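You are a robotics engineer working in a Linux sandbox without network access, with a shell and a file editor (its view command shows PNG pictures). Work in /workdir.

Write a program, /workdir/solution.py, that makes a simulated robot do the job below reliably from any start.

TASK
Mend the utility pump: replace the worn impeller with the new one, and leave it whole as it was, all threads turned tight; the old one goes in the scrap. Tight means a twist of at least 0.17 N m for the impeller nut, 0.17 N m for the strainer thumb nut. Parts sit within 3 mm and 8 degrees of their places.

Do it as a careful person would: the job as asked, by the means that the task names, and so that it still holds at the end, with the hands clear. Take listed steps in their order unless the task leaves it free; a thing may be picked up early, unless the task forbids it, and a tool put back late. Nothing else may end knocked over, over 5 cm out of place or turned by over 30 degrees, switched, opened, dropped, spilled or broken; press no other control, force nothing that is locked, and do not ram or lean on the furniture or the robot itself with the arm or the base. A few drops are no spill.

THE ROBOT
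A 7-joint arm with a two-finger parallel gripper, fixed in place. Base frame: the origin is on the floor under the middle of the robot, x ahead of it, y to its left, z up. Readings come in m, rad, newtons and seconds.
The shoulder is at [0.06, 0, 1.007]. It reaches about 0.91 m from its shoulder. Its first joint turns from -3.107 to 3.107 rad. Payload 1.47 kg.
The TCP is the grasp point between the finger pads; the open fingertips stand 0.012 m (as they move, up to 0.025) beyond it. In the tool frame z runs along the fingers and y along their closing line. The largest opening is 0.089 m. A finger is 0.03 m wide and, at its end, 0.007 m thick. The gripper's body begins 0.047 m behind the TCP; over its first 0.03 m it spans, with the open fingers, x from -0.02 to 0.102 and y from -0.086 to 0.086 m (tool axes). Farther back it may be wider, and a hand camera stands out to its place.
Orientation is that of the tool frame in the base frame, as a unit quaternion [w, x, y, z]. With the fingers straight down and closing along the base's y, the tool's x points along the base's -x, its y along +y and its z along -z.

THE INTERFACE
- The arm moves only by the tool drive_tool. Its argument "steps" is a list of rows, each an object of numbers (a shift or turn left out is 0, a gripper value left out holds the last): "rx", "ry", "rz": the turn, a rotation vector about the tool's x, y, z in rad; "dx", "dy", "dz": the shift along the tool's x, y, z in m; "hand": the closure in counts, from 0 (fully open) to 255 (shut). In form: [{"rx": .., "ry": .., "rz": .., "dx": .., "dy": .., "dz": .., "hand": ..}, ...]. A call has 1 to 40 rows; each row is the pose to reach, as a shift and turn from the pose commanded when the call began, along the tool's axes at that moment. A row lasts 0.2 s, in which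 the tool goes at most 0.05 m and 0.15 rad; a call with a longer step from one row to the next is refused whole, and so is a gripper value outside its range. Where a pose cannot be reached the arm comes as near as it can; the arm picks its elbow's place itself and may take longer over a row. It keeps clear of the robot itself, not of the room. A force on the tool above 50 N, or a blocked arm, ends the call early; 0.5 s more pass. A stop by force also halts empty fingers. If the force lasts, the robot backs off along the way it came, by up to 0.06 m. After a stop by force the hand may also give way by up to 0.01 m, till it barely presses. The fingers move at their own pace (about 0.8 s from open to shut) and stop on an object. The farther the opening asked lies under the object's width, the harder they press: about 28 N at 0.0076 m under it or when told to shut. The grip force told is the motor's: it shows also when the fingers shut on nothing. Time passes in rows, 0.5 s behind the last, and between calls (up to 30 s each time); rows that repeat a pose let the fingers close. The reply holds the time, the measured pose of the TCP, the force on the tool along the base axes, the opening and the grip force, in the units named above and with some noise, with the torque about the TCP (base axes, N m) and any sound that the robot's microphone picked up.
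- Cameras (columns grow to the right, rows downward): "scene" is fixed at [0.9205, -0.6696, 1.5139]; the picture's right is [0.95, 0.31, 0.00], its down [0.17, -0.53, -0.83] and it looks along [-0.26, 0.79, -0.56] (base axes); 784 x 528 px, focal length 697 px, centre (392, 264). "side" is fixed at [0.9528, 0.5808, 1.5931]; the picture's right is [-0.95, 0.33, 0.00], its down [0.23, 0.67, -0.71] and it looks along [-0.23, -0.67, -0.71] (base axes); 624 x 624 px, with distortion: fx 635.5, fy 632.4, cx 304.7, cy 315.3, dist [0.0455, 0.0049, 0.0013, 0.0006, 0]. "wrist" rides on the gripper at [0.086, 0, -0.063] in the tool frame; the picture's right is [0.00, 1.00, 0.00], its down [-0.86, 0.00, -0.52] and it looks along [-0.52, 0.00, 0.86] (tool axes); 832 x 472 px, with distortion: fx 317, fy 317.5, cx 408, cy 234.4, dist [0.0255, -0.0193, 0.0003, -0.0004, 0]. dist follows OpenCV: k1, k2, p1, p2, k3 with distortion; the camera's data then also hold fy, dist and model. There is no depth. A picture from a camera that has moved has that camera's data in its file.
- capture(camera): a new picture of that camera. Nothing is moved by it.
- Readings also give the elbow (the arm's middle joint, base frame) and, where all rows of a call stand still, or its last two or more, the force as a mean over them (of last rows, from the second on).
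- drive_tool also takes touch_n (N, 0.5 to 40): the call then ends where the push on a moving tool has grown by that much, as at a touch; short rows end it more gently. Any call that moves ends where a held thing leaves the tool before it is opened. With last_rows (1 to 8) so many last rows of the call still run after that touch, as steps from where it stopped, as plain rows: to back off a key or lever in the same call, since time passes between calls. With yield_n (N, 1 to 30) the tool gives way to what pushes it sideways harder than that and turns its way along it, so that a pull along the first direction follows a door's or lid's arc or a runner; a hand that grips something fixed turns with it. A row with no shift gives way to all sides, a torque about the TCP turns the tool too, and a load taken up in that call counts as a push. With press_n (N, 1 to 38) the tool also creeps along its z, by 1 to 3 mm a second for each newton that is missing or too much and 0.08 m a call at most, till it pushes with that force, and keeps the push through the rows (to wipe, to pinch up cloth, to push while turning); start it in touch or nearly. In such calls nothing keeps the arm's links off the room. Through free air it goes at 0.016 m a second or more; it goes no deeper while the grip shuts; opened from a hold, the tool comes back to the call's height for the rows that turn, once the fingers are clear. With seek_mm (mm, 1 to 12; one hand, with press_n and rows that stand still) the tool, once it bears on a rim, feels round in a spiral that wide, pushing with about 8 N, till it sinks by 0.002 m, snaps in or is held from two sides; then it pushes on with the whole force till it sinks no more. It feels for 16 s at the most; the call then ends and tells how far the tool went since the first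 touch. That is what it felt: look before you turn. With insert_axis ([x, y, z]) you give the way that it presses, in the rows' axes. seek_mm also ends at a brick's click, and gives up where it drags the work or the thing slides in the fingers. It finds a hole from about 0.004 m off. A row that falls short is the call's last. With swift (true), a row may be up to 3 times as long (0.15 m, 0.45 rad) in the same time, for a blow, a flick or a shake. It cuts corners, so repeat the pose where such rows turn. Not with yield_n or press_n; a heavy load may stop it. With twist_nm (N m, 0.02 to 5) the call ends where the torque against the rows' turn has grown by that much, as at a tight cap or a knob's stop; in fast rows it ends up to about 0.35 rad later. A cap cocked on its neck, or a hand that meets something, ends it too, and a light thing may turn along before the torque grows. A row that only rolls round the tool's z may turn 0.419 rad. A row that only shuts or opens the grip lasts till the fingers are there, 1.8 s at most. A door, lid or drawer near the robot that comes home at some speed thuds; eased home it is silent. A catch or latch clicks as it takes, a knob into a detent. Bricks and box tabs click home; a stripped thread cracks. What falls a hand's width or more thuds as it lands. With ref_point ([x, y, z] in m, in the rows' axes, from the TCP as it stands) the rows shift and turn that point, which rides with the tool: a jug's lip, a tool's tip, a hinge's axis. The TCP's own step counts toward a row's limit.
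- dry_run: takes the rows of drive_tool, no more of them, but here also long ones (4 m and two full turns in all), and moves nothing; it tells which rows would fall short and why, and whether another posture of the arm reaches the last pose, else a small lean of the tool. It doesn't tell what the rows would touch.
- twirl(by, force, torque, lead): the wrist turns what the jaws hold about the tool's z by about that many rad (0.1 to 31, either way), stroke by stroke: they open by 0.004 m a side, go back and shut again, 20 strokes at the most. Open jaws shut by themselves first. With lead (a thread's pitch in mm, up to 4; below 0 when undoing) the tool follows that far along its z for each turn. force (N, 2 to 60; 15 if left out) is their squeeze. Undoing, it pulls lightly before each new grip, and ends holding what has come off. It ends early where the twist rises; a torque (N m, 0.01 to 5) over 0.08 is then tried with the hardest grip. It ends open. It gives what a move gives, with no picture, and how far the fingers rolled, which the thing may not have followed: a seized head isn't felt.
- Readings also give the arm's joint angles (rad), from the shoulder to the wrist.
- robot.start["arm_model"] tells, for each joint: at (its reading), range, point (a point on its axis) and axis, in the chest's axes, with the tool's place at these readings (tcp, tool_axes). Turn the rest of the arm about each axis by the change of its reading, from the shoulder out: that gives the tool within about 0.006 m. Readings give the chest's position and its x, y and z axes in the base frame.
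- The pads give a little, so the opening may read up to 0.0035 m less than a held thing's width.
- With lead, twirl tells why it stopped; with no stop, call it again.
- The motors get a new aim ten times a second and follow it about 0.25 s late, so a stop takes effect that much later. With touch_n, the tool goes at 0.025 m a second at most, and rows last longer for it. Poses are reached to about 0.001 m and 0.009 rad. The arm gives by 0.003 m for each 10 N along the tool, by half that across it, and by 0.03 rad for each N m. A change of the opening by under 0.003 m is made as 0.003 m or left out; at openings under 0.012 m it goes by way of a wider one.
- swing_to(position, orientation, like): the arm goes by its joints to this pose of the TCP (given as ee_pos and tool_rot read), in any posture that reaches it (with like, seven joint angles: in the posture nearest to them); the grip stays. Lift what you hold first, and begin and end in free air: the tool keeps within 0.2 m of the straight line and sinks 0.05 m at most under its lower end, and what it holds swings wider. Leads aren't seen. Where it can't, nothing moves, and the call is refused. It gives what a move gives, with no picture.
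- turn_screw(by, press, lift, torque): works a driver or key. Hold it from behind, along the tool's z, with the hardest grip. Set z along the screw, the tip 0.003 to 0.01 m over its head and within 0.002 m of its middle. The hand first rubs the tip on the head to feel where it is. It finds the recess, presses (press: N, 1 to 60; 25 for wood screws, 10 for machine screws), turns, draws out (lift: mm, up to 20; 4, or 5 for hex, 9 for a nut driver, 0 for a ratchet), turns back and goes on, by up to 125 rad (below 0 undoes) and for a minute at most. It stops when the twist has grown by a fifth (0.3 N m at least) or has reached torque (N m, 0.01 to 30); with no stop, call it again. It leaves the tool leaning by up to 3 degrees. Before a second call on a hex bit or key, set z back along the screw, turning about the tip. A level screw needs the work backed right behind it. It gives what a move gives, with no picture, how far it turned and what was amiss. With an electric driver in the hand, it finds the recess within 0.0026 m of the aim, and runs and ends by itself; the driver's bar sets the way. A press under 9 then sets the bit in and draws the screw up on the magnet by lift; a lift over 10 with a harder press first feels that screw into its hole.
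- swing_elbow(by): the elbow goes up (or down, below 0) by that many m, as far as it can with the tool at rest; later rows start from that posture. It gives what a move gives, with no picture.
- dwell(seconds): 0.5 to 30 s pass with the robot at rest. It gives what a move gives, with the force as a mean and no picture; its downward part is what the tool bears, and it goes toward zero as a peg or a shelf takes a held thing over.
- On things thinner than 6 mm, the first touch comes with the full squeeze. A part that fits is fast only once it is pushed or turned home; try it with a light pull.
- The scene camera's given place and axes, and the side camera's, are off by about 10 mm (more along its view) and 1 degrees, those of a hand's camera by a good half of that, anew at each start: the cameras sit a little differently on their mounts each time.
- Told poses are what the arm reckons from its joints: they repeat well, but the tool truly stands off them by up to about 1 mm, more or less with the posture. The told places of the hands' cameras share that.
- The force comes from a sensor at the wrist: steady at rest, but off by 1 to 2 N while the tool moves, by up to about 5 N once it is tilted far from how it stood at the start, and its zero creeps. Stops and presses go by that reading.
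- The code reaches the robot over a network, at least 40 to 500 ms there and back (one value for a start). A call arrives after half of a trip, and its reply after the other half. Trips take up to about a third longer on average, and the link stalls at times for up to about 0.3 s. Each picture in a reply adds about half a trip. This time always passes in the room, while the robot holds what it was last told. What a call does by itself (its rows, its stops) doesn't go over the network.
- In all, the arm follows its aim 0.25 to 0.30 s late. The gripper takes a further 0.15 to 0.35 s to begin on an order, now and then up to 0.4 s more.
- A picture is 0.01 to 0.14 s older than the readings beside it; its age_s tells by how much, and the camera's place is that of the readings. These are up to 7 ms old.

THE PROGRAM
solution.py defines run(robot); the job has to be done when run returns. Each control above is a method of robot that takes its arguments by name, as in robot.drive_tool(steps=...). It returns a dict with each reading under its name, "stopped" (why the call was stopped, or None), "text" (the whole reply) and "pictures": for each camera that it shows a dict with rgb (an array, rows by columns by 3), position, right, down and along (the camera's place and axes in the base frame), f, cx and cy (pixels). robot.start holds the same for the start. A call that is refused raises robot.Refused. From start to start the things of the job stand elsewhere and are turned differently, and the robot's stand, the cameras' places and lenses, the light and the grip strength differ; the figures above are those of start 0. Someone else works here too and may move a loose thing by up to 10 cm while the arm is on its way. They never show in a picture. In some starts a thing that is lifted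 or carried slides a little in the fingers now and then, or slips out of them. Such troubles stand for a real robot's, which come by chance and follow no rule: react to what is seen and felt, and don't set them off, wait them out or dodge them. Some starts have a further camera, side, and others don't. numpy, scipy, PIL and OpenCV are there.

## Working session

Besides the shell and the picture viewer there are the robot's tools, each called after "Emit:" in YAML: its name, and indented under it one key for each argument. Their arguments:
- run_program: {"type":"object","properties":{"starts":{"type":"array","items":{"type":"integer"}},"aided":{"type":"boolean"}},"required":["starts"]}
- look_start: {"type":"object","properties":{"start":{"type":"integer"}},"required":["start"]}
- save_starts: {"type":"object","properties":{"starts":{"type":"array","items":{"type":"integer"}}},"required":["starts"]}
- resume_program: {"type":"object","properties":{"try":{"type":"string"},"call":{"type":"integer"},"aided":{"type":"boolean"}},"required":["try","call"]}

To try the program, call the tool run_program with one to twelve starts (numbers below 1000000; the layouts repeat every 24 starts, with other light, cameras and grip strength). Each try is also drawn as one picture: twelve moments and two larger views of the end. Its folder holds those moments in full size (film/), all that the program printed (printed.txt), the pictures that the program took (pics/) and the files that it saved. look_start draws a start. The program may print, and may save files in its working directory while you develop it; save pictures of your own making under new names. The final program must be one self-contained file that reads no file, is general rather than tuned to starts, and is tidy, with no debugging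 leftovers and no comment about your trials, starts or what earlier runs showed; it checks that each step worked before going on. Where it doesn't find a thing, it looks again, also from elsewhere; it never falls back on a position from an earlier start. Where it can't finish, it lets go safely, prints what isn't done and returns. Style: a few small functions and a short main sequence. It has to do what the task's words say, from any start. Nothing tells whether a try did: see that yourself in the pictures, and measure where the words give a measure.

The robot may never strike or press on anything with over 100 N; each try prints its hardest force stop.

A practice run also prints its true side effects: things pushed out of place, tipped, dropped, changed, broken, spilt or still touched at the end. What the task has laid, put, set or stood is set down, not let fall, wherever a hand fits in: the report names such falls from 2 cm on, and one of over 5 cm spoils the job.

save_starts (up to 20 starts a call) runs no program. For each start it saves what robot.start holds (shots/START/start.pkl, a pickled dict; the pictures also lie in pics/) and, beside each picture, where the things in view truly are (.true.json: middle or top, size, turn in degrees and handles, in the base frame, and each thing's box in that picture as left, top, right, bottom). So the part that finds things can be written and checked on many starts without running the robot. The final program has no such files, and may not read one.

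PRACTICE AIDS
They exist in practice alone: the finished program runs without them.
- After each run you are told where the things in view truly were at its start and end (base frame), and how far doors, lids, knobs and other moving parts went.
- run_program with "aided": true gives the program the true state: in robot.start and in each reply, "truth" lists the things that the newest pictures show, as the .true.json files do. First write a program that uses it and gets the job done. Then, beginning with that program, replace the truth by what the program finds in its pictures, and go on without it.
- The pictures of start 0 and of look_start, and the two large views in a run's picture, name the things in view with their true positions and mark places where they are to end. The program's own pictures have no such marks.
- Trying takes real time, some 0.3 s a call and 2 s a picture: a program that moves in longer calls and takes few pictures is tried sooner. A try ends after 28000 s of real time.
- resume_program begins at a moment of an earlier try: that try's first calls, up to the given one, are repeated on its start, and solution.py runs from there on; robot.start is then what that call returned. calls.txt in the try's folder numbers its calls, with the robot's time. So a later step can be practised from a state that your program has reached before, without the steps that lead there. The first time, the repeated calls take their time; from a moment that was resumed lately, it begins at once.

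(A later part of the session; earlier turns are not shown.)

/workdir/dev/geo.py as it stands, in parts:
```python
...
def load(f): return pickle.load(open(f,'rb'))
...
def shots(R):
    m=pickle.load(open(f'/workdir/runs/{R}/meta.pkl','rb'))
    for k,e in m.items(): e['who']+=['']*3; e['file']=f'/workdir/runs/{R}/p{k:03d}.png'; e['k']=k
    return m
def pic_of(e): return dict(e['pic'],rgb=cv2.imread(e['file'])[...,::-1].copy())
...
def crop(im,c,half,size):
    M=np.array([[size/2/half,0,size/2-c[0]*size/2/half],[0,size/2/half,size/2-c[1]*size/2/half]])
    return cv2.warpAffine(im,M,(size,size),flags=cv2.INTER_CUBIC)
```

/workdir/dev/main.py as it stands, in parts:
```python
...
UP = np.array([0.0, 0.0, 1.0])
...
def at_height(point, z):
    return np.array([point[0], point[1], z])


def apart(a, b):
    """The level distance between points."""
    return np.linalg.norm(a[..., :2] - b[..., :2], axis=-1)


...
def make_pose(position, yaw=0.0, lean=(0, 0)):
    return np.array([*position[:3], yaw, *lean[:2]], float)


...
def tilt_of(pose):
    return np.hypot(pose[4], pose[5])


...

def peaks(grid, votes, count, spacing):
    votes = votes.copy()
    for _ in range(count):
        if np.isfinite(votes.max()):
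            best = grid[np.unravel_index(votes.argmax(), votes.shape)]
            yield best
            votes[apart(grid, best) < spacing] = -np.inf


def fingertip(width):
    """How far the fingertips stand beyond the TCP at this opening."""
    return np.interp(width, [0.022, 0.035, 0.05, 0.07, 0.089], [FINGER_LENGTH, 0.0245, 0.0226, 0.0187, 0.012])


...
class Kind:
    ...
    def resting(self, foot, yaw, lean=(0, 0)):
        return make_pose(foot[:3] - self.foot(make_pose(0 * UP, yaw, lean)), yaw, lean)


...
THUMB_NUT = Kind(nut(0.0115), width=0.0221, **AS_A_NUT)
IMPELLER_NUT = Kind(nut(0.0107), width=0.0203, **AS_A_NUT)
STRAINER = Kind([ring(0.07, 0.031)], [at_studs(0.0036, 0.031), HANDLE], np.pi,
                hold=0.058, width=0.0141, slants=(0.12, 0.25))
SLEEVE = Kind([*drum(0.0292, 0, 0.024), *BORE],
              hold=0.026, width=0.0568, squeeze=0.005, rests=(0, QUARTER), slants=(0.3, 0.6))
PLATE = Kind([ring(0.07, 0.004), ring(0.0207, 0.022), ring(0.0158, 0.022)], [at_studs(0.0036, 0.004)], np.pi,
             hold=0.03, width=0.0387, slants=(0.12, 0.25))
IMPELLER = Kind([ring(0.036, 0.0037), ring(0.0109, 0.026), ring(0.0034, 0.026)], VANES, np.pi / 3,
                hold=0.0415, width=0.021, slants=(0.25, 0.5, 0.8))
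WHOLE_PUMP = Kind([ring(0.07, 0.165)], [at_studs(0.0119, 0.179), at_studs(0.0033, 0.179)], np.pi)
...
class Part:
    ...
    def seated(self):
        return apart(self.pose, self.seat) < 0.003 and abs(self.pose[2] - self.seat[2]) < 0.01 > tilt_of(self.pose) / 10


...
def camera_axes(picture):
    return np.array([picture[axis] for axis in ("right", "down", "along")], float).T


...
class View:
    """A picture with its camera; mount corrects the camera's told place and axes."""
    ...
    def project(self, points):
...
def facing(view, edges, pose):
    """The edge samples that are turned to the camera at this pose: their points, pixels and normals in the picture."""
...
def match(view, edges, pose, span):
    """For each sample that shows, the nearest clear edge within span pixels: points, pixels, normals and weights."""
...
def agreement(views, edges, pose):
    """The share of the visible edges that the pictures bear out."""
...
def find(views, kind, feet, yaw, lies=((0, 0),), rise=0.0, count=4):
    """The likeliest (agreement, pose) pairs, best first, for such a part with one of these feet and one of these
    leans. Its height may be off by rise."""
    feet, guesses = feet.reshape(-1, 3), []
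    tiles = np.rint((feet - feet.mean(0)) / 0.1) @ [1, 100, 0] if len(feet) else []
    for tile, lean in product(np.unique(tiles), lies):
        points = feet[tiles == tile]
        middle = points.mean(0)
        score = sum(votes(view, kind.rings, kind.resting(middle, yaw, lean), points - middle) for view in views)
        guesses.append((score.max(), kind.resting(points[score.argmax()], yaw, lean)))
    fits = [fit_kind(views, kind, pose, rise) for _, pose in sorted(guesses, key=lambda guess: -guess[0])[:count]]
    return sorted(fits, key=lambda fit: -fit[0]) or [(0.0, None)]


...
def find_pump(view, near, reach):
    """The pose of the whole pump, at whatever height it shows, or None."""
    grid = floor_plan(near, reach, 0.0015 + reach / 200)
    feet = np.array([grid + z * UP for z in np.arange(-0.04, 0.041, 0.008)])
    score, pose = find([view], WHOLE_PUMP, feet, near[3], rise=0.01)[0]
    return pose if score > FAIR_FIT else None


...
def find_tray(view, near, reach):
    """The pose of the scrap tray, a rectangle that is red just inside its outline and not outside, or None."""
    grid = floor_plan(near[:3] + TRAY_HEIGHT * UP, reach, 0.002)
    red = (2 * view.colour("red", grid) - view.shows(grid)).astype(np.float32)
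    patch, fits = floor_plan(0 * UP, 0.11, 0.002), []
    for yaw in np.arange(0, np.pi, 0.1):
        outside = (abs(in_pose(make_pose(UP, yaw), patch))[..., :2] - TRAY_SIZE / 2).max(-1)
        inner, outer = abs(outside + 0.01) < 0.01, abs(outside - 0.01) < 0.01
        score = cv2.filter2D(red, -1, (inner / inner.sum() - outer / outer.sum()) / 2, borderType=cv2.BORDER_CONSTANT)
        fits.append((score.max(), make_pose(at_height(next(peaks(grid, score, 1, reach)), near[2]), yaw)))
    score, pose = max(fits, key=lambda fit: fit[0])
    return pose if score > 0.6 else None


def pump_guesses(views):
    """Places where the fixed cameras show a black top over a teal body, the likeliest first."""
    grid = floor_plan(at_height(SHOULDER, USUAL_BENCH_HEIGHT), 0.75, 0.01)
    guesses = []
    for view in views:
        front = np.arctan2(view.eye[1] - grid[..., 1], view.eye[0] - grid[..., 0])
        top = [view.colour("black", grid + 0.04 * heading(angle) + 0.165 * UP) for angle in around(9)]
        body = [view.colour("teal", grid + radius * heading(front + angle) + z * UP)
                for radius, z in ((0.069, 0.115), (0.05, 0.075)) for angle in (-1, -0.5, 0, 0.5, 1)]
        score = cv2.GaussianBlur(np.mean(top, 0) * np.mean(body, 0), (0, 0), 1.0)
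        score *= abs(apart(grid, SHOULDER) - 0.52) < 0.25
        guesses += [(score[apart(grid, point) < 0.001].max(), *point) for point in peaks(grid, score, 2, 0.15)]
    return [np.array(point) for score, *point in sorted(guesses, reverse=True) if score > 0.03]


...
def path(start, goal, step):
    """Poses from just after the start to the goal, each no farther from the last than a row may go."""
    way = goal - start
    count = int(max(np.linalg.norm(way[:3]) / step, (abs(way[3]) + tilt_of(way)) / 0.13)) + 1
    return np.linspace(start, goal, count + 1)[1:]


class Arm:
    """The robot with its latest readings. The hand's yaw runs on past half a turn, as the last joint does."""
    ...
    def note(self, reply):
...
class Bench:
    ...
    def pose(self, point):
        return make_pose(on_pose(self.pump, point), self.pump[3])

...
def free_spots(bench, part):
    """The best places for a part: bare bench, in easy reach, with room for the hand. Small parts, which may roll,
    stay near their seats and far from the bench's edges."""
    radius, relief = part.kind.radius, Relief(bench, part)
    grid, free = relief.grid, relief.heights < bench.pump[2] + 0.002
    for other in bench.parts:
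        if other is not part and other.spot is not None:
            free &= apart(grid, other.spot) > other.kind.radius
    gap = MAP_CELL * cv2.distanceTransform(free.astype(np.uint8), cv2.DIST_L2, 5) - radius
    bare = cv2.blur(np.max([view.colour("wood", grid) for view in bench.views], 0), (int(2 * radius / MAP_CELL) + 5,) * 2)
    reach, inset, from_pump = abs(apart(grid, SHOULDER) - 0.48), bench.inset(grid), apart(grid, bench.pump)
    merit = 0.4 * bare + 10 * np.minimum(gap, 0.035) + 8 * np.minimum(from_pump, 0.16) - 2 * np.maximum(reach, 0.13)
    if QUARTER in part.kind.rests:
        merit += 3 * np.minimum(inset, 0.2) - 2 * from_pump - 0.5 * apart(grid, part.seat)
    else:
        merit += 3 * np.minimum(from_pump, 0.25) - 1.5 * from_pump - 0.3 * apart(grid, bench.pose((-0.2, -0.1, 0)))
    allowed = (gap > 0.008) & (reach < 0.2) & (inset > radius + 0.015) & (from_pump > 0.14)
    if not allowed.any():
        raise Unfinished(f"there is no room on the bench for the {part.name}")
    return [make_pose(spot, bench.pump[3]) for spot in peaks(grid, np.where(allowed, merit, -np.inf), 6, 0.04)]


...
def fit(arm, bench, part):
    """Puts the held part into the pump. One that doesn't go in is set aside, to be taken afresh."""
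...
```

```bash
cd /workdir && sed -n 800,1140p dev/main.py
```

```text
def footholds(bench, relief, part, near, reach, cell):
    """Points around a place on which the part may lie: not off the bench, and not where its like is known to be."""
    feet = floor_plan(near, reach, cell).reshape(-1, 3)
    feet[:, 2] = relief.at(feet)
    keep = (bench.inset(feet) > -0.01) & (apart(feet, SHOULDER) < 0.85)
    for other in bench.parts:
        if other is not part and abs(other.kind.radius - part.kind.radius) < 0.002:
            keep &= apart(feet, other.kind.foot(other.pose)) > other.kind.radius
    return feet[keep]


def inspect(arm, bench, relief, part, near):
    """Looks at a place from three sides; the part's pose if it lies there, flat or leaning on something, or None."""
    kind, yaw = part.kind, part.pose[3]
    views = [look_at(arm, relief, near, azimuth(near, bench.pump) + turn) for turn in (-1.4, 0, 1.4)]
    feet = footholds(bench, relief, part, near, 0.024, 0.0015)
    flat, pose = find(views, kind, feet, yaw, leans(kind.rests), count=6)[0]
    if flat > GOOD_FIT + 0.15:
        return pose
    feet = np.vstack([feet * [1, 1, 0] + z * UP for z in near[2] + np.arange(-0.036, 0.04, 0.004)])
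    feet = feet[feet[:, 2] > bench.pump[2] - 0.003]
    loose, slanting = find(views, kind, feet, yaw, leans(kind.rests + kind.slants), rise=0.004, count=8)[0]
    if max(flat, loose) < GOOD_FIT:
        return None
    return pose if flat > loose - 0.05 else slanting


def suspects(arm, bench, relief, part):
    """Places where a missing part may lie: what looks like it near where it was, then all round the pump."""
    kind, last = part.kind, part.kind.foot(part.pose)
    places = [on_pose(bench.pump, reach * side) for reach in (0.16, 0.32) for side in heading(around(7))]
    places = [place for place in places if bench.inset(place) > 0 and 0.25 < apart(place, SHOULDER) < 0.78]
    doubtful = []
    for place in [last, *sorted([*places, on_pose(bench.pump, 0.15 * UP)], key=lambda place: apart(place, last))]:
        view = look_at(arm, relief, place, azimuth(place, bench.pump))
        feet = footholds(bench, relief, part, place, 0.149, 0.0017)
        fits = [fit for fit in find([view], kind, feet, part.pose[3], leans(kind.rests), count=8) if fit[0] > 0.3]
        yield from (kind.foot(pose) for score, pose in fits if score > GOOD_FIT + 0.1)
        if place is last:
            yield last
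        doubtful += fits
    yield from (kind.foot(pose) for _, pose in sorted(doubtful, key=lambda fit: -fit[0])[:25])


def locate(arm, bench, part):
    """Finds a part where it was left, or else wherever it has got to."""
    relief, tried = Relief(bench, part), []
    arm.rise(max(bench.pump[2] + LOOK_HEIGHT, part.pose[2] + 0.11))
    pose = confirm(look_at(arm, relief, part.pose, part.pose[3] + QUARTER), part.kind, part.pose)
    if pose is None:
        arm.set_fingers(WIDE_OPEN)
        for near in suspects(arm, bench, relief, part):
            if all(apart(near, place) > 0.012 for place in tried):
                tried.append(near)
                pose = inspect(arm, bench, relief, part, near)
                if pose is not None:
                    break
        else:
            raise Unfinished(f"the {part.name} is not to be seen")
    part.pose = pose


def is_seen(arm, bench, kind, pose):
    """Tells whether such a part shows at this pose on the pump."""
    def spot(view):
        seen = confirm(view, kind, pose)
        return seen if seen is not None and apart(seen, pose) < 0.0025 else None

    return search(arm, pose, bench.pump[2] + LOOK_HEIGHT + 0.015, pose[3] + QUARTER, spot) is not None


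def survey(arm, pump):
    """Looks over the bench, finds the tray and the new impeller, and keeps a place free for each cover."""
    bench = Bench(pump)
    covers = [Part(name, kind, bench.pose(seat), bench.pose(seat)) for name, kind, seat in COVERS]
    worn = Part("worn impeller", IMPELLER, bench.pose(IMPELLER_SEAT), bench.pose(IMPELLER_SEAT))
    new = Part("new impeller", IMPELLER, bench.pose(IMPELLER_SEAT), bench.pose((0.15, -0.12, 0)))
    bench.parts = [*covers, worn, new]
    arm.set_fingers(WIDE_OPEN)
    for point in ((-0.19, 0.05, 0.33), (0.08, -0.13, 0.33)):
        arm.move(over(on_pose(pump, point), pump[3] + QUARTER))
        bench.views.append(arm.look())
    locate_tray(arm, bench)
    locate(arm, bench, new)
    for part in sorted(covers[:-1], key=lambda part: -part.kind.radius):
        part.spot = free_spots(bench, part)[0]
    return bench


# ---------------------------------------------------------------- choosing a grip

# regrip is None if the part can go straight to its place, else the hand's tilt for setting it down on the way.
Grip = namedtuple("Grip", "cost pose regrip", defaults=[None])


def turns(period):
    return wrap(around(round(2 * np.pi / period) if period else 24))


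def square_grips(kind, pose, period):
    """Grips along the part's axis that lie a period apart."""
    point = on_pose(pose, kind.hold * UP)
    return [Grip(0.03 * abs(turn), make_pose(point, tilted(point, pose[3] + QUARTER + turn, 0)[3], pose[4:]))
            for turn in turns(period)]


def pad_depth(tilt, pad_point=None):
    """How far a point of the finger pad lies under the TCP when the hand is tilted; by default its lowest corner."""
    across, along = (-FINGER_HALF_WIDTH * np.sign(tilt), FINGER_LENGTH) if pad_point is None else pad_point
    return along * np.cos(tilt) - across * np.sin(tilt)


def righting(kind, tipped, tilt, pad_point):
    """The cost and the hand's tilt for setting a part down so that it comes to rest as near upright as may be."""
    results = abs(wrap(tipped + HAND_TILTS - tilt))
    choices = []
    for rest in kind.rests:
        miss = abs(results - rest)
        fall = pad_depth(HAND_TILTS) - pad_depth(HAND_TILTS, pad_point) - kind.half_height(results)
        costs = 1 + rest / QUARTER + miss + 40 * np.maximum(fall, 0) + 5 * (miss > (0.2 if rest else 0.55))
        choices += zip(costs, HAND_TILTS)
    return min(choices)


def corner_grips(kind, pose):
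    """Grips with a corner of the fingertips and the hand tilted, for a part that has fallen over or is hard to reach."""
    axis, level = turn_of(pose)[:, 2], np.sin(tilt_of(pose)) < 0.1
    lowest = kind.hold - FINGER_LENGTH
    middle = kind.half_height(tilt_of(pose)) + lowest / 2
    yaws = pose[3] + QUARTER + turns(kind.period) if level else azimuth(axis, UP) + turns(0)
    for yaw, tilt, corner in product(yaws, HAND_TILTS, (-1, 1)):
        tip = np.array([corner * FINGER_HALF_WIDTH, FINGER_LENGTH])
        inward = np.array([-corner, -1])
        inset = (pad_depth(tilt) + lowest - middle - pad_depth(tilt, tip)) / pad_depth(tilt, inward)
        if inset > 0.0035 and pad_depth(tilt, inward) < -0.5:
            across, along = pad_point = tip + min(inset, 0.012) * inward
            point = kind.foot(pose) + (middle + pad_depth(tilt, pad_point)) * UP
            point -= (across * np.cos(tilt) + along * np.sin(tilt)) * heading(yaw)
            cost, regrip = righting(kind, np.arctan2(-axis @ heading(yaw), axis[2]), tilt, pad_point)
            askew = abs(axis @ heading(yaw + QUARTER)) > 0.15
            yield Grip(3.5 if askew else cost + 0.1 * abs(tilt), tilted(point, yaw, tilt), tilt if askew else regrip)


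def grips(part):
    """All the ways to take a part as it lies."""
    kind, pose = part.kind, part.pose
    if part.seated:
        return square_grips(kind, pose, 2 * np.pi)
    upright, rolls = tilt_of(pose) < 0.1, QUARTER in kind.rests
    return [*square_grips(kind, pose, kind.period) * int(upright or not rolls),
            *(corner_grips(kind, pose) if upright or rolls else ())]


def choose(arm, bench, relief, part, options):
    """Of these grips, the cheapest that leaves the hand room and that the arm can reach."""
    points = hand_points(part.kind.opening)

    def cost(grip):
        failed = sum(np.linalg.norm((grip.pose - pose) * [30, 30, 30, 1, 1, 1]) < 0.6 for pose in bench.blocked)
        return grip.cost + relief.crowding(on_pose(grip.pose, points)) + 3 * failed

    for grip in sorted(options, key=cost)[:200]:
        if arm.can_reach(route(arm, relief, grip.pose), grip.pose):
            return grip
    raise Unfinished(f"the {part.name} is out of reach")


# ---------------------------------------------------------------- handling the parts

def reach_for(arm, bench, part):
    """Brings the open fingers down around a part, looking at a loose one on the way. Returns the grip, or None if
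    the part has moved or something is in the way."""
    relief = Relief(bench, part)
    grip = choose(arm, bench, relief, part, grips(part))
    arm.set_fingers(part.kind.opening)
    travel(arm, relief, raised(grip.pose, grip.pose[2] + 0.07))
    for above in (0,) if part.seated else (0.07, 0.025, 0):
        if arm.feel(raised(grip.pose, grip.pose[2] + above)) and arm.pose[2] > grip.pose[2] + 0.003:
            bench.blocked.append(grip.pose)
            return None
        if above:
            pose = confirm(arm.look(), part.kind, part.pose)
            if pose is None:
                return None
            part.pose, chosen = pose, grip.pose
            grip = min(grips(part), key=lambda grip: np.linalg.norm((grip.pose - chosen) * [30, 30, 30, 1, 1, 1]))
    return grip


def take(arm, part, grip):
    """Grips the part that the fingers stand around, unscrewing it if need be; tells whether it is well held."""
    kind = part.kind
    if kind.threaded and part.seated:
        arm.twirl(-1)
    else:
        arm.set_fingers(kind.shut)
    if arm.width < kind.shut + 0.003 or (grip.regrip is None and abs(arm.width - kind.width) > 0.003):
        arm.set_fingers(kind.opening)
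        return False
    arm.held = part
    return True


def set_down(arm, bench, part, places, tilt=0.0):
    """Lowers the held part onto the best of the places till something bears it at the expected height, and lets go."""
    kind = part.kind
    for leeway in (0.009, 0.013, 0.022, 0.022):
        relief, options = Relief(bench, part), []
        for (rank, place), turn in product(enumerate(places()), turns(0)):
            yaw = place[3] + QUARTER + turn
            point = place[:3] + kind.hold * UP - 0.02 * np.sin(tilt) * heading(yaw)
            options.append(Grip(0.15 * rank + 0.03 * abs(turn), tilted(point, yaw, tilt)))
        rest = choose(arm, bench, relief, part, options).pose
        foot = at_height(on_pose(rest, -0.02 * UP), rest[2] - kind.hold)
        travel(arm, relief, rest)
        if arm.pose[2] > rest[2] + 0.06:
            arm.move(raised(rest, rest[2] + 0.055))
        if arm.feel(rest - make_pose(0.012 * UP)) and arm.pose[2] < rest[2] + leeway:
            break
        bench.clutter.append((make_pose(foot), [(0, 0, 0, 0, kind.radius, max(arm.pose[2] - rest[2], 0.005))]))
    else:
        raise Unfinished(f"nothing bears the {part.name} where it should")
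    part.pose = make_pose(foot, arm.pose[3] - QUARTER)
    arm.set_fingers(kind.opening)
    arm.rise(rest[2] + 0.07)


def check_place(arm, bench, part):
    """Looks where the part that was just set down lies."""
    seen = confirm(arm.look(), part.kind, part.pose)
    if seen is None:
        locate(arm, bench, part)
    else:
        part.pose = seen


def park(arm, bench, part):
    """Sets the held part aside: the impeller's nut on the pump's flange close by, all else on the bench."""
    close_by = [bench.pose(FLANGE_SPOT)] * int(part.kind is IMPELLER_NUT and apart(arm.pose, bench.pump) < 0.07)
    set_down(arm, bench, part, lambda: [close_by.pop()] if close_by else free_spots(bench, part))
    check_place(arm, bench, part)
    part.spot = None
    return not part.seated


def scrap(arm, bench, part):
    """Sets the held part down in the scrap tray, and looks whether it lies there."""
    set_down(arm, bench, part, lambda: [locate_tray(arm, bench)])
    check_place(arm, bench, part)
    return apart(part.pose, locate_tray(arm, bench)) < 0.035


def insert(arm, bench, part):
    """Lowers the held part into its seat, or a nut onto the start of its thread; tells whether it went in."""
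    kind, entry = part.kind, part.seat[:3] + THREAD_LENGTH * part.kind.threaded * UP
    travel(arm, Relief(bench, part), over(entry + (kind.hold + 0.025) * UP, part.seat[3] + QUARTER))
    held = find_held(arm.look(), kind, make_pose(arm.pose[:3] - kind.hold * UP, arm.pose[3] - QUARTER))
    goal = over(entry + arm.pose[:3] - held[:3], arm.pose[3] + wrap(part.seat[3] - held[3]))
    goal[2] = max(goal[2], entry[2] + fingertip(arm.width))
    arm.move(raised(goal, arm.pose[2]))
    for attempt in range(5):
        if attempt % 3 == 2:
            arm.seek()
        else:
            arm.feel(over(at_height(arm.pose if attempt > 2 else goal, goal[2] - 0.005), goal[3]))
        if arm.pose[2] < goal[2] + 0.003:
            return apart(arm.pose, goal) < 0.005
    return False


def tighten(arm, part):
    """Runs a nut down its thread; tells whether it came tight, and only after the thread's whole length."""
    arm.move(over(part.seat[:3] + (THREAD_LENGTH + part.kind.hold + 0.001) * UP, arm.pose[3]))
    report, rolled = arm.twirl(1, torque=TIGHT)
    return "torque asked" in report and rolled > THREAD_LENGTH / THREAD_PITCH - 2


def fit(arm, bench, part):
    """Puts the held part into the pump. One that doesn't go in is set aside, to be taken afresh."""
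    if not insert(arm, bench, part):
        park(arm, bench, part)
        return False
    part.pose = part.seat
    arm.set_fingers(part.kind.opening)
    return (not part.kind.threaded or tighten(arm, part)) and is_seen(arm, bench, part.kind, part.seat)


def handle(arm, bench, put, part):
    """Takes a part from wherever it is and puts it where it belongs, afresh each time that fails. A part that lies
    badly is first set down on free bench, the right way up or nearer to it."""
    for attempt in range(ATTEMPTS):
        if attempt or not part.seated:
            locate(arm, bench, part)
        try:
            grip = reach_for(arm, bench, part)
            if grip is None or not take(arm, part, grip):
                continue
            if grip.regrip is not None:
                set_down(arm, bench, part, lambda: free_spots(bench, part), grip.regrip)
            elif put(arm, bench, part):
                return
        except Slipped:
            if apart(arm.pose, part.pose) > 0.01 or not part.seated:
                below = at_height(arm.pose, Relief(bench, part).at(arm.pose[:3]))
                part.pose = make_pose(below, arm.pose[3] - QUARTER)
            arm.set_fingers(part.kind.opening)
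    raise Unfinished(f"the {part.name} would not go where it belongs")


def withdraw(arm, bench):
    """Sets down whatever is still held, and takes the hand well clear."""
    with suppress(Unfinished, Slipped, arm.robot.Refused):
        if arm.held:
            park(arm, bench, arm.held)
    with suppress(Unfinished, Slipped, arm.robot.Refused):
        arm.rise(USUAL_BENCH_HEIGHT + 0.35)


def run(robot):
    arm, bench, steps = Arm(robot), None, None
    try:
        bench = survey(arm, calibrate(arm, spot_pump(arm)))
        *covers, worn, new = bench.parts
        steps = [(park, part) for part in covers] + [(scrap, worn)] + [(fit, part) for part in (new, *covers[::-1])]
        while steps:
            handle(arm, bench, *steps[0])
            steps.pop(0)
        if not is_seen(arm, bench, WHOLE_PUMP, bench.pump):
            raise Unfinished("the pump does not look whole")
        print("The pump is mended and the worn impeller is in the scrap tray.")
    except (Unfinished, robot.Refused) as trouble:
        left = "the whole job" if steps is None else ", ".join(f"{put.__name__} the {part.name}" for put, part in steps)
        print(f"Stopped, because {trouble}. Not done: {left or 'the last check'}.")
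    withdraw(arm, bench)
```

```bash
cd /workdir/dev && for f in hook.py tl.py geo.py lg.sh t_pump.py t_find.py t_plan.py rp.py exp_base.py; do echo "=== $f"; cat $f; done; nproc; free -g
```

```text
=== hook.py


# ---------------------------------------------------------------- dev hook
import pickle as _pk, sys as _sys, time as _time
_NOTES = []
class _Spy:
    def __init__(s, robot):
        s._r = robot; s.start = robot.start; s.Refused = robot.Refused; s.n = 0; s.truth = robot.start.get('truth'); s.log = open('log.txt', 'w'); s.meta = {}
        s.last = robot.start; s.part = ''
        _pk.dump(dict(robot.start), open('start.pkl', 'wb'))
    def say(s, text, loud=False):
        s.log.write('# %d %s\n' % (s.n, text)); s.log.flush()
        if loud: _NOTES.append('%d %s' % (s.n, text))
    def __getattr__(s, name):
        f = getattr(s._r, name)
        def call(**kw):
            fr = _sys._getframe(1); who = []; part = ''
            while fr and fr.f_code.co_name not in ('run', '<module>'):
                who.append(fr.f_code.co_name)
                p = fr.f_locals.get('part')
                if p is not None and not part: part = getattr(p, 'name', '')
                fr = fr.f_back
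            who = [w for w in who if not w.startswith(('<', '_'))]; s.part = part
            r = f(**kw); s.n += 1
            if 'ee_pos' in r: s.last = r
            L = [l for l in r['text'].split('\n') if not l.startswith(('chest', 'elbow', 'truth', 'joints allow', 'mean force'))]
            txt = ' | '.join(L).replace('wrist_', '').replace("; the commanded pose now lies on the row's line, as far along as the tool got", '')
            a = {k: v for k, v in kw.items() if k not in ('steps', 'orientation', 'like')}
            s.log.write('%d %s [%s] %s %s :: %s\n' % (s.n, name, part, '<'.join(who[:5]), a or '', txt if name != 'capture' else '')); s.log.flush()
            for word in ('left the tool', 'heard', 'short', 'reach', 'hold nothing'):
                if word in txt and name != 'capture': _NOTES.append('%d %s: %s %s' % (s.n, word, part, who[2:4])); break
            if 'seek_mm' in kw: _NOTES.append('%d seek %s' % (s.n, part))
            if name == 'capture':
                if r.get('truth') is not None: s.truth = r['truth']
                pic = dict(r['pictures'][kw['camera']]); rgb = pic.pop('rgb')
                cv2.imwrite('p%03d.png' % s.n, rgb[..., ::-1])
                s.meta[s.n] = dict(pic=pic, cam=kw['camera'], truth=r.get('truth'), who=who, part=part, read={k: s.last[k] for k in ('ee_pos', 'tool_rot', 'grip_width', 'grip_force', 't', 'joint angles')})
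                _pk.dump(s.meta, open('meta.pkl', 'wb'))
            return r
        return call
def _mm(p): return None if p is None else np.round(np.asarray(p) * 1000, 1).tolist()
def _wrap(name, after):
    f = globals()[name]
    def _g(*a, **k):
        r = f(*a, **k); after(r, *a, **k); return r
    globals()[name] = _g
def _true(kind, pose):
    T = [np.array(t['centre']) - kind.height / 2 * UP - pose[:3] for t in SPY.truth or [] if 'centre' in t]
    return _mm(min(T, key=np.linalg.norm)) if T else None
_wrap('calibrate', lambda r, arm, p: SPY.say('pump %s mount %s' % (_mm(r), _mm(arm.mount))))
_wrap('find_held', lambda r, v, kind, e: SPY.say('held %s agr %.2f true-est %s' % (_mm(r - e), agreement(v, kind.edges, r), _true(kind, r))))
_wrap('find', lambda r, v, kind, near, reach, *o: SPY.say('find reach %s none' % reach, reach < 0.02) if r is None else SPY.say('find reach %s at %s moved %.1f agr %.2f true-est %s' % (reach, _mm(r[:4]), 1000 * apart(r, near), agreement(v, kind.edges, r), _true(kind, r)), reach > 0.02))
for _n in ('reach_for', 'insert', 'tighten', 'is_seen', 'park', 'scrap'):
    _wrap(_n, lambda r, *a, _n=_n: r or SPY.say('%s FALSE %s' % (_n, SPY.part), True))
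_run = run
def run(robot):
    global SPY
    SPY = _Spy(robot); t0 = _time.time()
    try: _run(SPY)
    finally: print('; '.join(n.split(' at ')[0] for n in _NOTES)[:900]); print('real %.0f s, cpu %.0f s' % (_time.time() - t0, _time.process_time()))
=== tl.py
import time
from geo import *
from main import *
np.set_printoptions(precision=2,suppress=True,linewidth=200)
T0=Rotation.from_rotvec(np.radians([-24.43,-24.43,87.53])).as_matrix()
def hand_of(e):
    r=e['read']; w,*x=r['tool_rot']; return np.array(r['ee_pos']),Rotation.from_quat([*x,w]).as_matrix(),r['grip_width']
def view2(e,mount=np.zeros(6)):
    p=pic_of(e); tcp,ax,w=hand_of(e); p['position']=tcp+camera_axes(p)@T0.T@np.array([.0862,0,-.0631]); return View(p,mount,(tcp,ax,w))
mounts=load('/workdir/dev/mounts2.pkl')
KIND={'strainer thumb nut':THUMB_NUT,'impeller nut':IMPELLER_NUT,'inlet filter sleeve':SLEEVE,'suction plate':PLATE,'strainer foot':STRAINER,'new impeller':IMPELLER,'worn impeller':IMPELLER}
def tpose(t): return make_pose(np.array(t['centre'])-KIND[t['name']].height/2*UP,np.radians(t['yaw']))
def overlay(view,edges,pose,size=300,half=None):
    rows,px,n=placed(view,edges,pose)
    c=view.project(pose[:3]) if not len(px) else (px.min(0)+px.max(0))/2
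    half=half or (max(np.ptp(px,axis=0).max()*0.7,25) if len(px) else 100)
    im=crop(view.picture['rgb'],c,half,size); im=(255*(im/max(np.percentile(im,99),40)).clip(0,1)**0.7).astype(np.uint8)
    for p in (px-c)*size/2/half+size/2: cv2.circle(im,(int(p[0]*8),int(p[1]*8)),8,(0,255,0),-1,cv2.LINE_AA,3)
    return im
=== geo.py
import numpy as np, cv2, pickle
def K(pic): return np.array([[pic['f'],0,pic['cx']],[0,pic.get('fy',pic['f']),pic['cy']],[0,0,1.]])
def D(pic): return np.array(pic.get('dist',np.zeros(5)),float)
def RC(pic): return np.array([pic['right'],pic['down'],pic['along']],float)
def proj(pic,P):
    P=np.asarray(P,float); Q=(P.reshape(-1,3)-pic['position'])@RC(pic).T
    x=Q[:,0]/Q[:,2]; y=Q[:,1]/Q[:,2]; k1,k2,p1,p2,k3=D(pic); r=x*x+y*y
    g=1+k1*r+k2*r*r+k3*r**3
    X=x*g+2*p1*x*y+p2*(r+2*x*x); Y=y*g+p1*(r+2*y*y)+2*p2*x*y
    o=np.stack([pic['f']*X+pic['cx'],pic.get('fy',pic['f'])*Y+pic['cy']],1)
    o[(Q[:,2]<=0)|(r>3)]=-1e4
    return o.reshape(P.shape[:-1]+(2,))
def ortho(pic,c,z,half,res,yaw=0):
    n=int(2*half/res); a=(np.arange(n)-n/2+.5)*res
    U,V=np.meshgrid(a,-a); u=np.array([np.cos(yaw),np.sin(yaw),0]); v=np.array([-np.sin(yaw),np.cos(yaw),0])
    P=np.array([c[0],c[1],z])+U[...,None]*u+V[...,None]*v
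    m=proj(pic,P).astype(np.float32)
    return cv2.remap(pic['rgb'],m[...,0],m[...,1],cv2.INTER_CUBIC)
def load(f): return pickle.load(open(f,'rb'))
import glob
from scipy.spatial.transform import Rotation
def shots(R):
    m=pickle.load(open(f'/workdir/runs/{R}/meta.pkl','rb'))
    for k,e in m.items(): e['who']+=['']*3; e['file']=f'/workdir/runs/{R}/p{k:03d}.png'; e['k']=k
    return m
def pic_of(e): return dict(e['pic'],rgb=cv2.imread(e['file'])[...,::-1].copy())
def tile(ims,cols,out='/tmp/a.png'):
    h=max(i.shape[0] for i in ims); w=max(i.shape[1] for i in ims); rows=-(-len(ims)//cols)
    M=np.zeros((rows*h,cols*w,3),np.uint8)
    for k,i in enumerate(ims): M[k//cols*h:k//cols*h+i.shape[0],k%cols*w:k%cols*w+i.shape[1]]=i
    cv2.imwrite(out,M[...,::-1])
def crop(im,c,half,size):
    M=np.array([[size/2/half,0,size/2-c[0]*size/2/half],[0,size/2/half,size/2-c[1]*size/2/half]])
    return cv2.warpAffine(im,M,(size,size),flags=cv2.INTER_CUBIC)
=== lg.sh
#!/bin/bash
# lg.sh run from to [width]
awk -v a=$2 -v b=$3 '{n=($1=="#")?$2:$1} n>=a && n<=b' runs/$1/log.txt | grep -v ' capture ' | sed 's/joint angles: \[[^]]*\]//; s/tool_rot: \[[^]]*\]//; s/drive_tool/dt/; s/|  |/|/g; s/the force on the tool changed by as much as was asked/touch/; s/grip_//g; s/ee_pos: //; s/torque: \[[^]]*\] |//; s/drive<//; s/<handle//; s/; the commanded pose is now the measured one//; s/{.touch_n.: 3.5}//' | cut -c1-${4:-250}
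=== t_pump.py
from tl import *
import main
for R in mounts:
    m=shots(R); es=list(m.values())
    T=sum([e['truth'] for e in es[:12]],[]); g=lambda n:[t for t in T if t['name']==n][0]
    t=g('strainer foot'); p=make_pose(at_height(t['centre'],.74),np.radians(t['yaw']))
    for e in es[:11]:
        v=view2(e); t0=time.time(); reach=0.2 if e is es[0] else 0.04
        q=find_pump(v,p+[*np.random.uniform(-.5,.5,2)*reach,0,.4,0,0],reach)
        s='%s %d %s'%(R[9:],e['k'],'None' if q is None else ((q-p)[:4]*[1e3,1e3,1e3,57.3],'%.2f'%agreement(v,WHOLE_PUMP.edges,q)))+' %.1fs'%(time.time()-t0)
        if e['who'][1]=='survey' or e is es[0]:
            v=view2(e,mounts[R]); t0=time.time(); b=find(v,IMPELLER,make_pose(on_pose(p,(.15,-.1,0))),.3); tr=find_tray(v,make_pose(on_pose(p,(.2,0,0))),.35)
            s+=' new %s tray %s %.1fs'%(None if b is None else (b[:2]-g('new impeller')['centre'][:2])*1e3,None if tr is None else (tr[:2]-g('scrap')['top'][:2])*1e3,time.time()-t0)
            print(s)
        elif q is None or apart(q,p)>0.01 or abs(q[3]-p[3])>0.035: print(s)
    for e in es:
        if e['part']=='' and e['k']>100:
            v=view2(e,mounts[R]); tr=find_tray(v,make_pose(at_height(g('scrap')['top'],.74)),.35); print('  tray',e['k'],e['read']['ee_pos'],None if tr is None else (tr[:2]-g('scrap')['top'][:2])*1e3)
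=== t_find.py
from tl import *
import collections
res=collections.defaultdict(list); bad=[]; t0=time.time()
for R in mounts:
    for e in shots(R).values():
        if e['who'][1] not in ('take','put') : continue
        v=view2(e,mounts[R]); z=v.hand[0][2]
        things=[t for t in e['truth'] if t['name'] in KIND and t['centre'][2]<0.8]
        for t in things:
            k=KIND[t['name']]; p=tpose(t)
            if apart(p,v.hand[0])>0.13 or v.shows(on_pose(p,k.rings[:,:3])).mean()<0.6: continue
            near=p+[*np.random.uniform(-.08,.08,2),0,np.random.uniform(-.4,.4),0,0]
            grid,votes=ring_votes(v,k.rings,near,0.13)
            for o in things:
                if o is not t: votes[apart(grid,tpose(o))<KIND[o['name']].radius]=-np.inf
            fits=[fit_kind(v,k,make_pose(q,near[3])) for q in peaks(grid,votes,4,0.006)]
            good=[f for f in fits if apart(f[1],p)<0.003]; false=[f for f in fits if apart(f[1],p)>=0.003]
            g=max(good,key=lambda f:f[0],default=(0,p)); f=max(false,key=lambda f:f[0],default=(0,p))
            res[t['name'],z>0.9].append((g[0],f[0],apart(g[1],p)*1e3,abs(np.degrees(wrap(g[1][3]-p[3],k.period))) if k.period else 0))
            if g[0]<0.45: bad.append(overlay(v,k.edges,g[1],230)); print('low',R,e['k'],t['name'],'%.2f'%g[0])
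            if f[0]>0.36: bad.append(overlay(v,k.edges,f[1],230)); print('false',R,e['k'],t['name'],'%.2f'%f[0],'true %.2f'%g[0],'off %.3f'%apart(f[1],p))
for k,L in sorted(res.items()):
    L=np.array(L); print(k,len(L),'true',np.percentile(L[:,0],[0,10,50]),'false',np.percentile(L[:,1],[50,90,100]),'err',np.percentile(L[:,2],[50,100]),'yaw',L[:,3].max().round(1))
print(time.time()-t0)
tile(bad[:40],8)
=== t_plan.py
from tl import *
import json
class V:
    def colour(s,n,g): return np.ones(g.shape[:2],np.float32)
ims=[]
for s in range(24):
    T=sum([(lambda T:T if isinstance(T,list) else T.get('things',T))(json.load(open(f))) for f in glob.glob(f'/workdir/shots/{s}/pics/*.true.json')],[]); g=lambda n:[t for t in T if t['name']==n][0]
    t=g('strainer foot'); b=Bench(make_pose(at_height(t['centre'],.74),np.radians(t['yaw'])),make_pose(at_height(g('scrap')['top'],.74))); b.views=[V()]
    covers=[Part(n,k,b.pose(q),b.pose(q)) for n,k,q in COVERS]; new=Part('new',IMPELLER,b.pose(IMPELLER_SEAT),tpose(g('new impeller'))); worn=Part('worn',IMPELLER,b.pose(IMPELLER_SEAT),b.pose(IMPELLER_SEAT)); b.parts=covers+[new,worn]
    for p in sorted(covers,key=lambda p:-p.kind.radius): p.spot=b.free_spot(p)
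    im=np.full((270,320,3),255,np.uint8); px=lambda q:tuple(((((q[:3]-b.pump[:3])@turn_of(b.pump))[:2]*[1,-1]+[.35,.3])*400).astype(int).tolist())
    cv2.rectangle(im,px(on_pose(b.pump,(-.31,-.27,0))),px(on_pose(b.pump,(.6,.42,0))),(150,100,0))
    for r in (.28,.66): cv2.circle(im,px(SHOULDER),int(r*400),(200,200,200))
    def hand(p,place,period):
        y=b.hand_yaw(p,place,period); cv2.line(im,px(place),px(place[:3]+.1*heading(y)),(255,0,0)); cv2.line(im,px(place[:3]-.03*heading(y+1.57)),px(place[:3]+.03*heading(y+1.57)),(255,0,0)); return y
    for p in covers:
        assert abs(wrap(b.hand_yaw(p,p.seat,p.kind.period)-b.pump[3]-np.pi/2))<1e-6,(s,p.name)
        q=b.free_spot(p); y=hand(p,q,0); p.pose=make_pose(q[:3],y-np.pi/2); p.spot=None
    for p in covers:
        d=wrap(b.hand_yaw(p,p.pose,p.kind.period)-p.pose[3]-np.pi/2)
        if abs(d)>1e-3: print(s,p.name,d)
    hand(new,new.pose,IMPELLER.period); hand(worn,b.tray+make_pose(.004*UP,b.pump[3]-b.tray[3]),0)
    for o in b.obstacles(None): cv2.circle(im,px(o),int(o[3]*400),(0,0,0))
    cv2.putText(im,str(s),(3,15),0,.5,(0,0,255)); ims.append(im)
tile(ims,6)
=== rp.py
from tl import *
import re, json, main, os
class Fake:
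    class Refused(Exception): pass
    def __init__(s,R):
        s.m=shots(R); s.L=[l for l in open(f'/workdir/runs/{R}/log.txt') if l[0].isdigit()]; s.n=0
        f=f'/workdir/runs/{R}/start.pkl'
        s.start=load(f if os.path.exists(f) else f'/workdir/shots/{R.split("start")[1]}/start.pkl')
    def __getattr__(s,name):
        def call(**kw):
            l=s.L[s.n]; s.n+=1; assert l.split()[1]==name,(name,l)
            if name=='capture': return {'pictures':{kw['camera']:pic_of(s.m[s.n])}}
            r={'stopped':None}
            for f in l.split('::')[1].split('|'):
                if ':' not in f: continue
                k,v=f.strip().split(':',1)
                if k.startswith('stopped'): r['stopped']=v
                else:
                    try: r[k]=json.loads(v)
                    except Exception: pass
            return r
        return call
def calib(R):
    a=Arm(Fake(R)); p=calibrate(a,spot_pump(a)); return a,p
def view3(a,e):
    p=pic_of(e); tcp,ax,w=hand_of(e); p['position']=tcp+camera_axes(p)@a.camera_offset; return View(p,a.mount,(tcp,ax,w))
=== exp_base.py

# ---------------------------------------------------------------- experiment helpers
import pickle
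def pose_of(position, turn):
    x, y, z = turn[:, 2]
    lean = np.arctan2(np.hypot(x, y), z) * heading(np.arctan2(y, x) + np.pi / 2)
    level = Rotation.from_rotvec(-lean).as_matrix() @ turn
    return np.array([*position, np.arctan2(level[1, 0], level[0, 0]), *lean[:2]])
def tilted(point, yaw, tilt): return np.array([*point[:3], yaw, *(tilt * heading(yaw - np.pi / 2))[:2]])
FLIP = np.diag([1., -1, -1])
class XArm(Arm):
    def __init__(s, robot, run, mount):
        st = pickle.load(open(f'/workdir/runs/{run}/start.pkl', 'rb')); s.robot, s.mount, s.held = robot, np.array(mount) / 1000, None
        s.note(st); c = st['pictures']['wrist']; s.camera_offset = (c['position'] - s.position) @ camera_axes(c)
        s.note(robot.drive_tool(steps=[{}]))
    @property
    def pose(s):
        p = pose_of(s.position, s.turn.as_matrix() @ FLIP); p[3] = s.yaw + wrap(p[3] - s.yaw); return p
    def rows(s, poses):
        out = []
        for p in poses:
            shift = s.turn.inv().apply(p[:3] - s.position); turn = (s.turn.inv() * Rotation.from_matrix(turn_of(p) @ FLIP)).as_rotvec()
            out.append(dict(zip(("dx", "dy", "dz", "rx", "ry", "rz"), map(float, (*shift, *turn)))))
        return out
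    def go(s, goal, step=0.04, **o):
        start = s.pose; way = goal - start
        n = int(max(np.linalg.norm(way[:3]) / step, (abs(way[3]) + np.linalg.norm(way[4:])) / 0.13)) + 1
        poses = [start + way * k / n for k in range(n + 1)]
        for f in range(0, n, 20):
            r = s.note(s.robot.drive_tool(steps=s.rows(poses[f:f + 21]), **o))
            if r['stopped']: return r['stopped']
    def truth(s, name, near):
        T = s.robot.capture(camera='wrist')['truth'] + s.robot.capture(camera='scene')['truth']
        T = [t for t in T if t['name'] == name]
        return min(T, key=lambda t: np.linalg.norm(np.array(t['centre']) - near[:3])) if T else None
2
               total        used        free      shared  buff/cache   available
Mem:               3           0           3           0           0           3
Swap:              0           0           0
```

```bash
cd /workdir/dev && cat > tl.py <<'EOF'
import time, re
from geo import *
from main import *
import main
np.set_printoptions(precision=2,suppress=True,linewidth=200)
def hand_of(e):
    r=e['read']; a=Arm.__new__(Arm); a.held=None; a.note(r); return a.pose,a.width
_off={}
def cam_off(R):
    if R not in _off:
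        import os
        f=f'/workdir/runs/{R}/start.pkl'
        st=load(f if os.path.exists(f) else f'/workdir/shots/{int(R.split("start")[1])}/start.pkl')
        c=st['pictures']['wrist']; _off[R]=(c['position']-np.array(st['ee_pos']))@camera_axes(c)
    return _off[R]
def calib_of(R):
    for l in open(f'/workdir/runs/{R}/log.txt'):
        m=re.match(r'# \d+ pump (\[.*?\]) mount (\[.*?\])',l)
        if m: return np.array(eval(m[1]))/1000,np.array(eval(m[2]))/1000
def view2(e,mount=np.zeros(6)):
    R=e['file'].split('/')[-2]
    p=pic_of(e); h=hand_of(e); p['position']=h[0][:3]+camera_axes(p)@cam_off(R); return View(p,mount,h)
KIND={'strainer thumb nut':THUMB_NUT,'impeller nut':IMPELLER_NUT,'inlet filter sleeve':SLEEVE,'suction plate':PLATE,'strainer foot':STRAINER,'new impeller':IMPELLER,'worn impeller':IMPELLER}
def tpose(t): return make_pose(np.array(t['centre'])-KIND[t['name']].height/2*UP,np.radians(t['yaw']))
def overlay(view,edges,pose,size=300,half=None,text=''):
    rows,px,n=facing(view,edges,pose)
    c=view.project(pose[:3]) if not len(px) else (px.min(0)+px.max(0))/2
    half=half or (max(np.ptp(px,axis=0).max()*0.7,25) if len(px) else 100)
    im=crop(view.picture['rgb'],c,half,size); im=(255*(im/max(np.percentile(im,99),40)).clip(0,1)**0.7).astype(np.uint8)
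    for p in (px-c)*size/2/half+size/2: cv2.circle(im,(int(p[0]*8),int(p[1]*8)),8,(0,255,0),-1,cv2.LINE_AA,3)
    cv2.putText(im,text,(2,12),0,.4,(255,0,0))
    return im
RUNS=sorted(g.split('/')[-1] for g in glob.glob('/workdir/runs/013_*'))
EOF
cat > t_pump.py <<'EOF'
from tl import *
for R in RUNS:
    m=shots(R); es=[e for e in m.values() if e['cam']=='wrist']; pump,mount=calib_of(R)
    for e in es[:8]:
        v=view2(e); t0=time.time(); reach=0.15 if e is es[0] else 0.04
        q=find_pump(v,pump+[*np.random.uniform(-.5,.5,2)*reach,0,.4,0,0],reach)
        s='%s %d %s'%(R[9:],e['k'],'None' if q is None else ((q-pump)[:4]*[1e3,1e3,1e3,57.3],'%.2f'%agreement([v],WHOLE_PUMP.edges,q)))+' %.1fs'%(time.time()-t0)
        if e is es[0] or e is es[3] or q is None or apart(q,pump)>0.012 or abs(q[3]-pump[3])>0.035: print(s,flush=True)
EOF
python t_pump.py; python - <<'EOF'
from tl import *
m=shots('013_start24'); e=list(m.values())[12]; print(e['who'],e['truth'][:3])
EOF
```

```text
24 5 (array([ 4.91, -7.74, -5.62,  0.23]), '0.74') 0.8s
24 11 (array([ 3.83, -8.75, -5.88,  0.29]), '0.71') 0.2s
27 5 (array([-2.42, -0.6 , -7.39,  0.86]), '0.74') 0.8s
27 11 (array([-3.91, -1.1 , -6.96,  0.27]), '0.74') 0.2s
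28 5 (array([10.89,  3.25, -1.48,  0.37]), '0.68') 0.8s
28 11 (array([ 9.4 ,  3.63, -2.11,  0.15]), '0.64') 0.2s
29 5 (array([-1.13, -3.38,  0.68,  0.18]), '0.80') 0.8s
29 11 (array([-0.65, -2.64,  1.09,  0.29]), '0.73') 0.2s
30 5 (array([ 3.44, -0.52,  0.15, -0.19]), '0.69') 0.8s
30 11 (array([ 2.09, -0.22,  0.19, -0.26]), '0.72') 0.2s
31 5 (array([2.06, 0.33, 4.36, 1.12]), '0.68') 0.8s
31 11 (array([1.45, 1.24, 4.1 , 0.12]), '0.67') 0.2s
31 13 None 0.2s
34 5 (array([ 5.55, -6.97, -2.99,  0.52]), '0.82') 0.8s
34 11 (array([ 5.3 , -7.  , -2.82,  0.54]), '0.73') 0.2s
37 5 (array([ 4.18, -4.58, -1.09, -0.16]), '0.73') 0.8s
37 11 (array([ 3.27, -4.43, -0.22, -0.42]), '0.69') 0.2s
38 5 (array([-0.73,  7.44, -0.03, -1.1 ]), '0.70') 0.8s
38 11 (array([-1.95,  7.74,  0.58, -0.83]), '0.72') 0.2s
39 5 (array([-1.53, 10.01,  3.31,  0.07]), '0.71') 0.8s
39 11 (array([-1.38,  9.61,  4.71,  0.02]), '0.78') 0.2s
39 13 None 0.2s
39 19 (array([-9.46, -7.54,  7.14, -1.96]), '0.42') 0.2s
41 5 (array([-2.61,  2.47, -6.49, -0.23]), '0.83') 0.8s
41 11 (array([-2.73,  2.71, -6.45, -0.34]), '0.77') 0.2s
45 5 (array([-3.85,  6.24,  1.39,  0.14]), '0.76') 0.8s
45 11 (array([-4.65,  5.76,  1.68, -0.09]), '0.73') 0.2s
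['look', 'search', 'locate', 'survey', '', '', ''] [{'name': 'new impeller', 'centre': [0.567, 0.088, 0.753], 'size': [0.067, 0.07, 0.026], 'yaw': 137.0, 'tilt': 0, 'foot_top_z': [0.74, 0.766]}, {'name': 'suction plate', 'centre': [0.629, 0.247, 0.881], 'size': [0.14, 0.14, 0.022], 'yaw': -45.0, 'tilt': 0, 'foot_top_z': [0.87, 0.892]}, {'name': 'strainer foot', 'centre': [0.629, 0.247, 0.897], 'size': [0.14, 0.14, 0.047], 'yaw': -45.0, 'tilt': 0, 'foot_top_z': [0.874, 0.921]}]
```

```bash
cd /workdir/dev && python - <<'EOF'
s=open('main.py').read()
old=s[s.index("def peaks("):s.index("def fingertip(")]
new='''def peaks(points, scores, count, spacing):
    """The best (score, point) pairs that lie at least the spacing apart."""
    points, scores = points.reshape(-1, 3), scores.ravel()
    for _ in range(count):
        if len(scores) and np.isfinite(scores.max()):
            score, best = scores.max(), points[scores.argmax()]
            yield score, best
            far = np.linalg.norm(points - best, axis=1) > spacing
            points, scores = points[far], scores[far]


'''
s=s.replace(old,new)
s=s.replace('''        guesses.append((score.max(), kind.resting(points[score.argmax()], yaw, lean)))
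''','''        guesses += [(peak, kind.resting(foot, yaw, lean)) for peak, foot in peaks(points, score, 3, 0.006)]
''')
s=s.replace('''        fits.append((score.max(), make_pose(at_height(next(peaks(grid, score, 1, reach)), near[2]), yaw)))
''','''        fits += [(peak, make_pose(at_height(point, near[2]), yaw)) for peak, point in peaks(grid, score, 1, reach)]
''')
s=s.replace('''        guesses += [(score[apart(grid, point) < 0.001].max(), *point) for point in peaks(grid, score, 2, 0.15)]
    return [np.array(point) for score, *point in sorted(guesses, reverse=True) if score > 0.03]
''','''        guesses += peaks(grid, score, 2, 0.15)
    return [point for score, point in best_first(guesses) if score > 0.03]
''')
s=s.replace('''def fingertip(''','''def best_first(pairs):
    return sorted(pairs, key=lambda pair: -pair[0])


def fingertip(''',1)
s=s.replace("sorted(guesses, key=lambda guess: -guess[0])[:count]]","best_first(guesses)[:count]]")
s=s.replace("return sorted(fits, key=lambda fit: -fit[0]) or","return best_first(fits) or")
s=s.replace("score, pose = max(fits, key=lambda fit: fit[0])","score, pose = best_first(fits)[0]")
s=s.replace("sorted(doubtful, key=lambda fit: -fit[0])[:25]","best_first(doubtful)[:25]")
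s=s.replace("for spot in peaks(grid, np.where","for _, spot in peaks(grid, np.where")
s=s.replace("""        return apart(self.pose, self.seat) < 0.003 and abs(self.pose[2] - self.seat[2]) < 0.01 > tilt_of(self.pose) / 10
""","""        off = self.pose - self.seat
        return apart(off, UP) < 0.003 and abs(off[2]) < 0.01 and tilt_of(off) < 0.1
""")
open('main.py','w').write(s)
EOF
python t_pump.py | grep -v ' 5 (\| 11 ('; grep -n "def sample" -A4 main.py
```

```text
275:def sample(image, pixels):
276-    pixels = np.asarray(pixels, np.float32)
277-    return cv2.remap(image, pixels[..., 0], pixels[..., 1], cv2.INTER_LINEAR)
278-
279-
```

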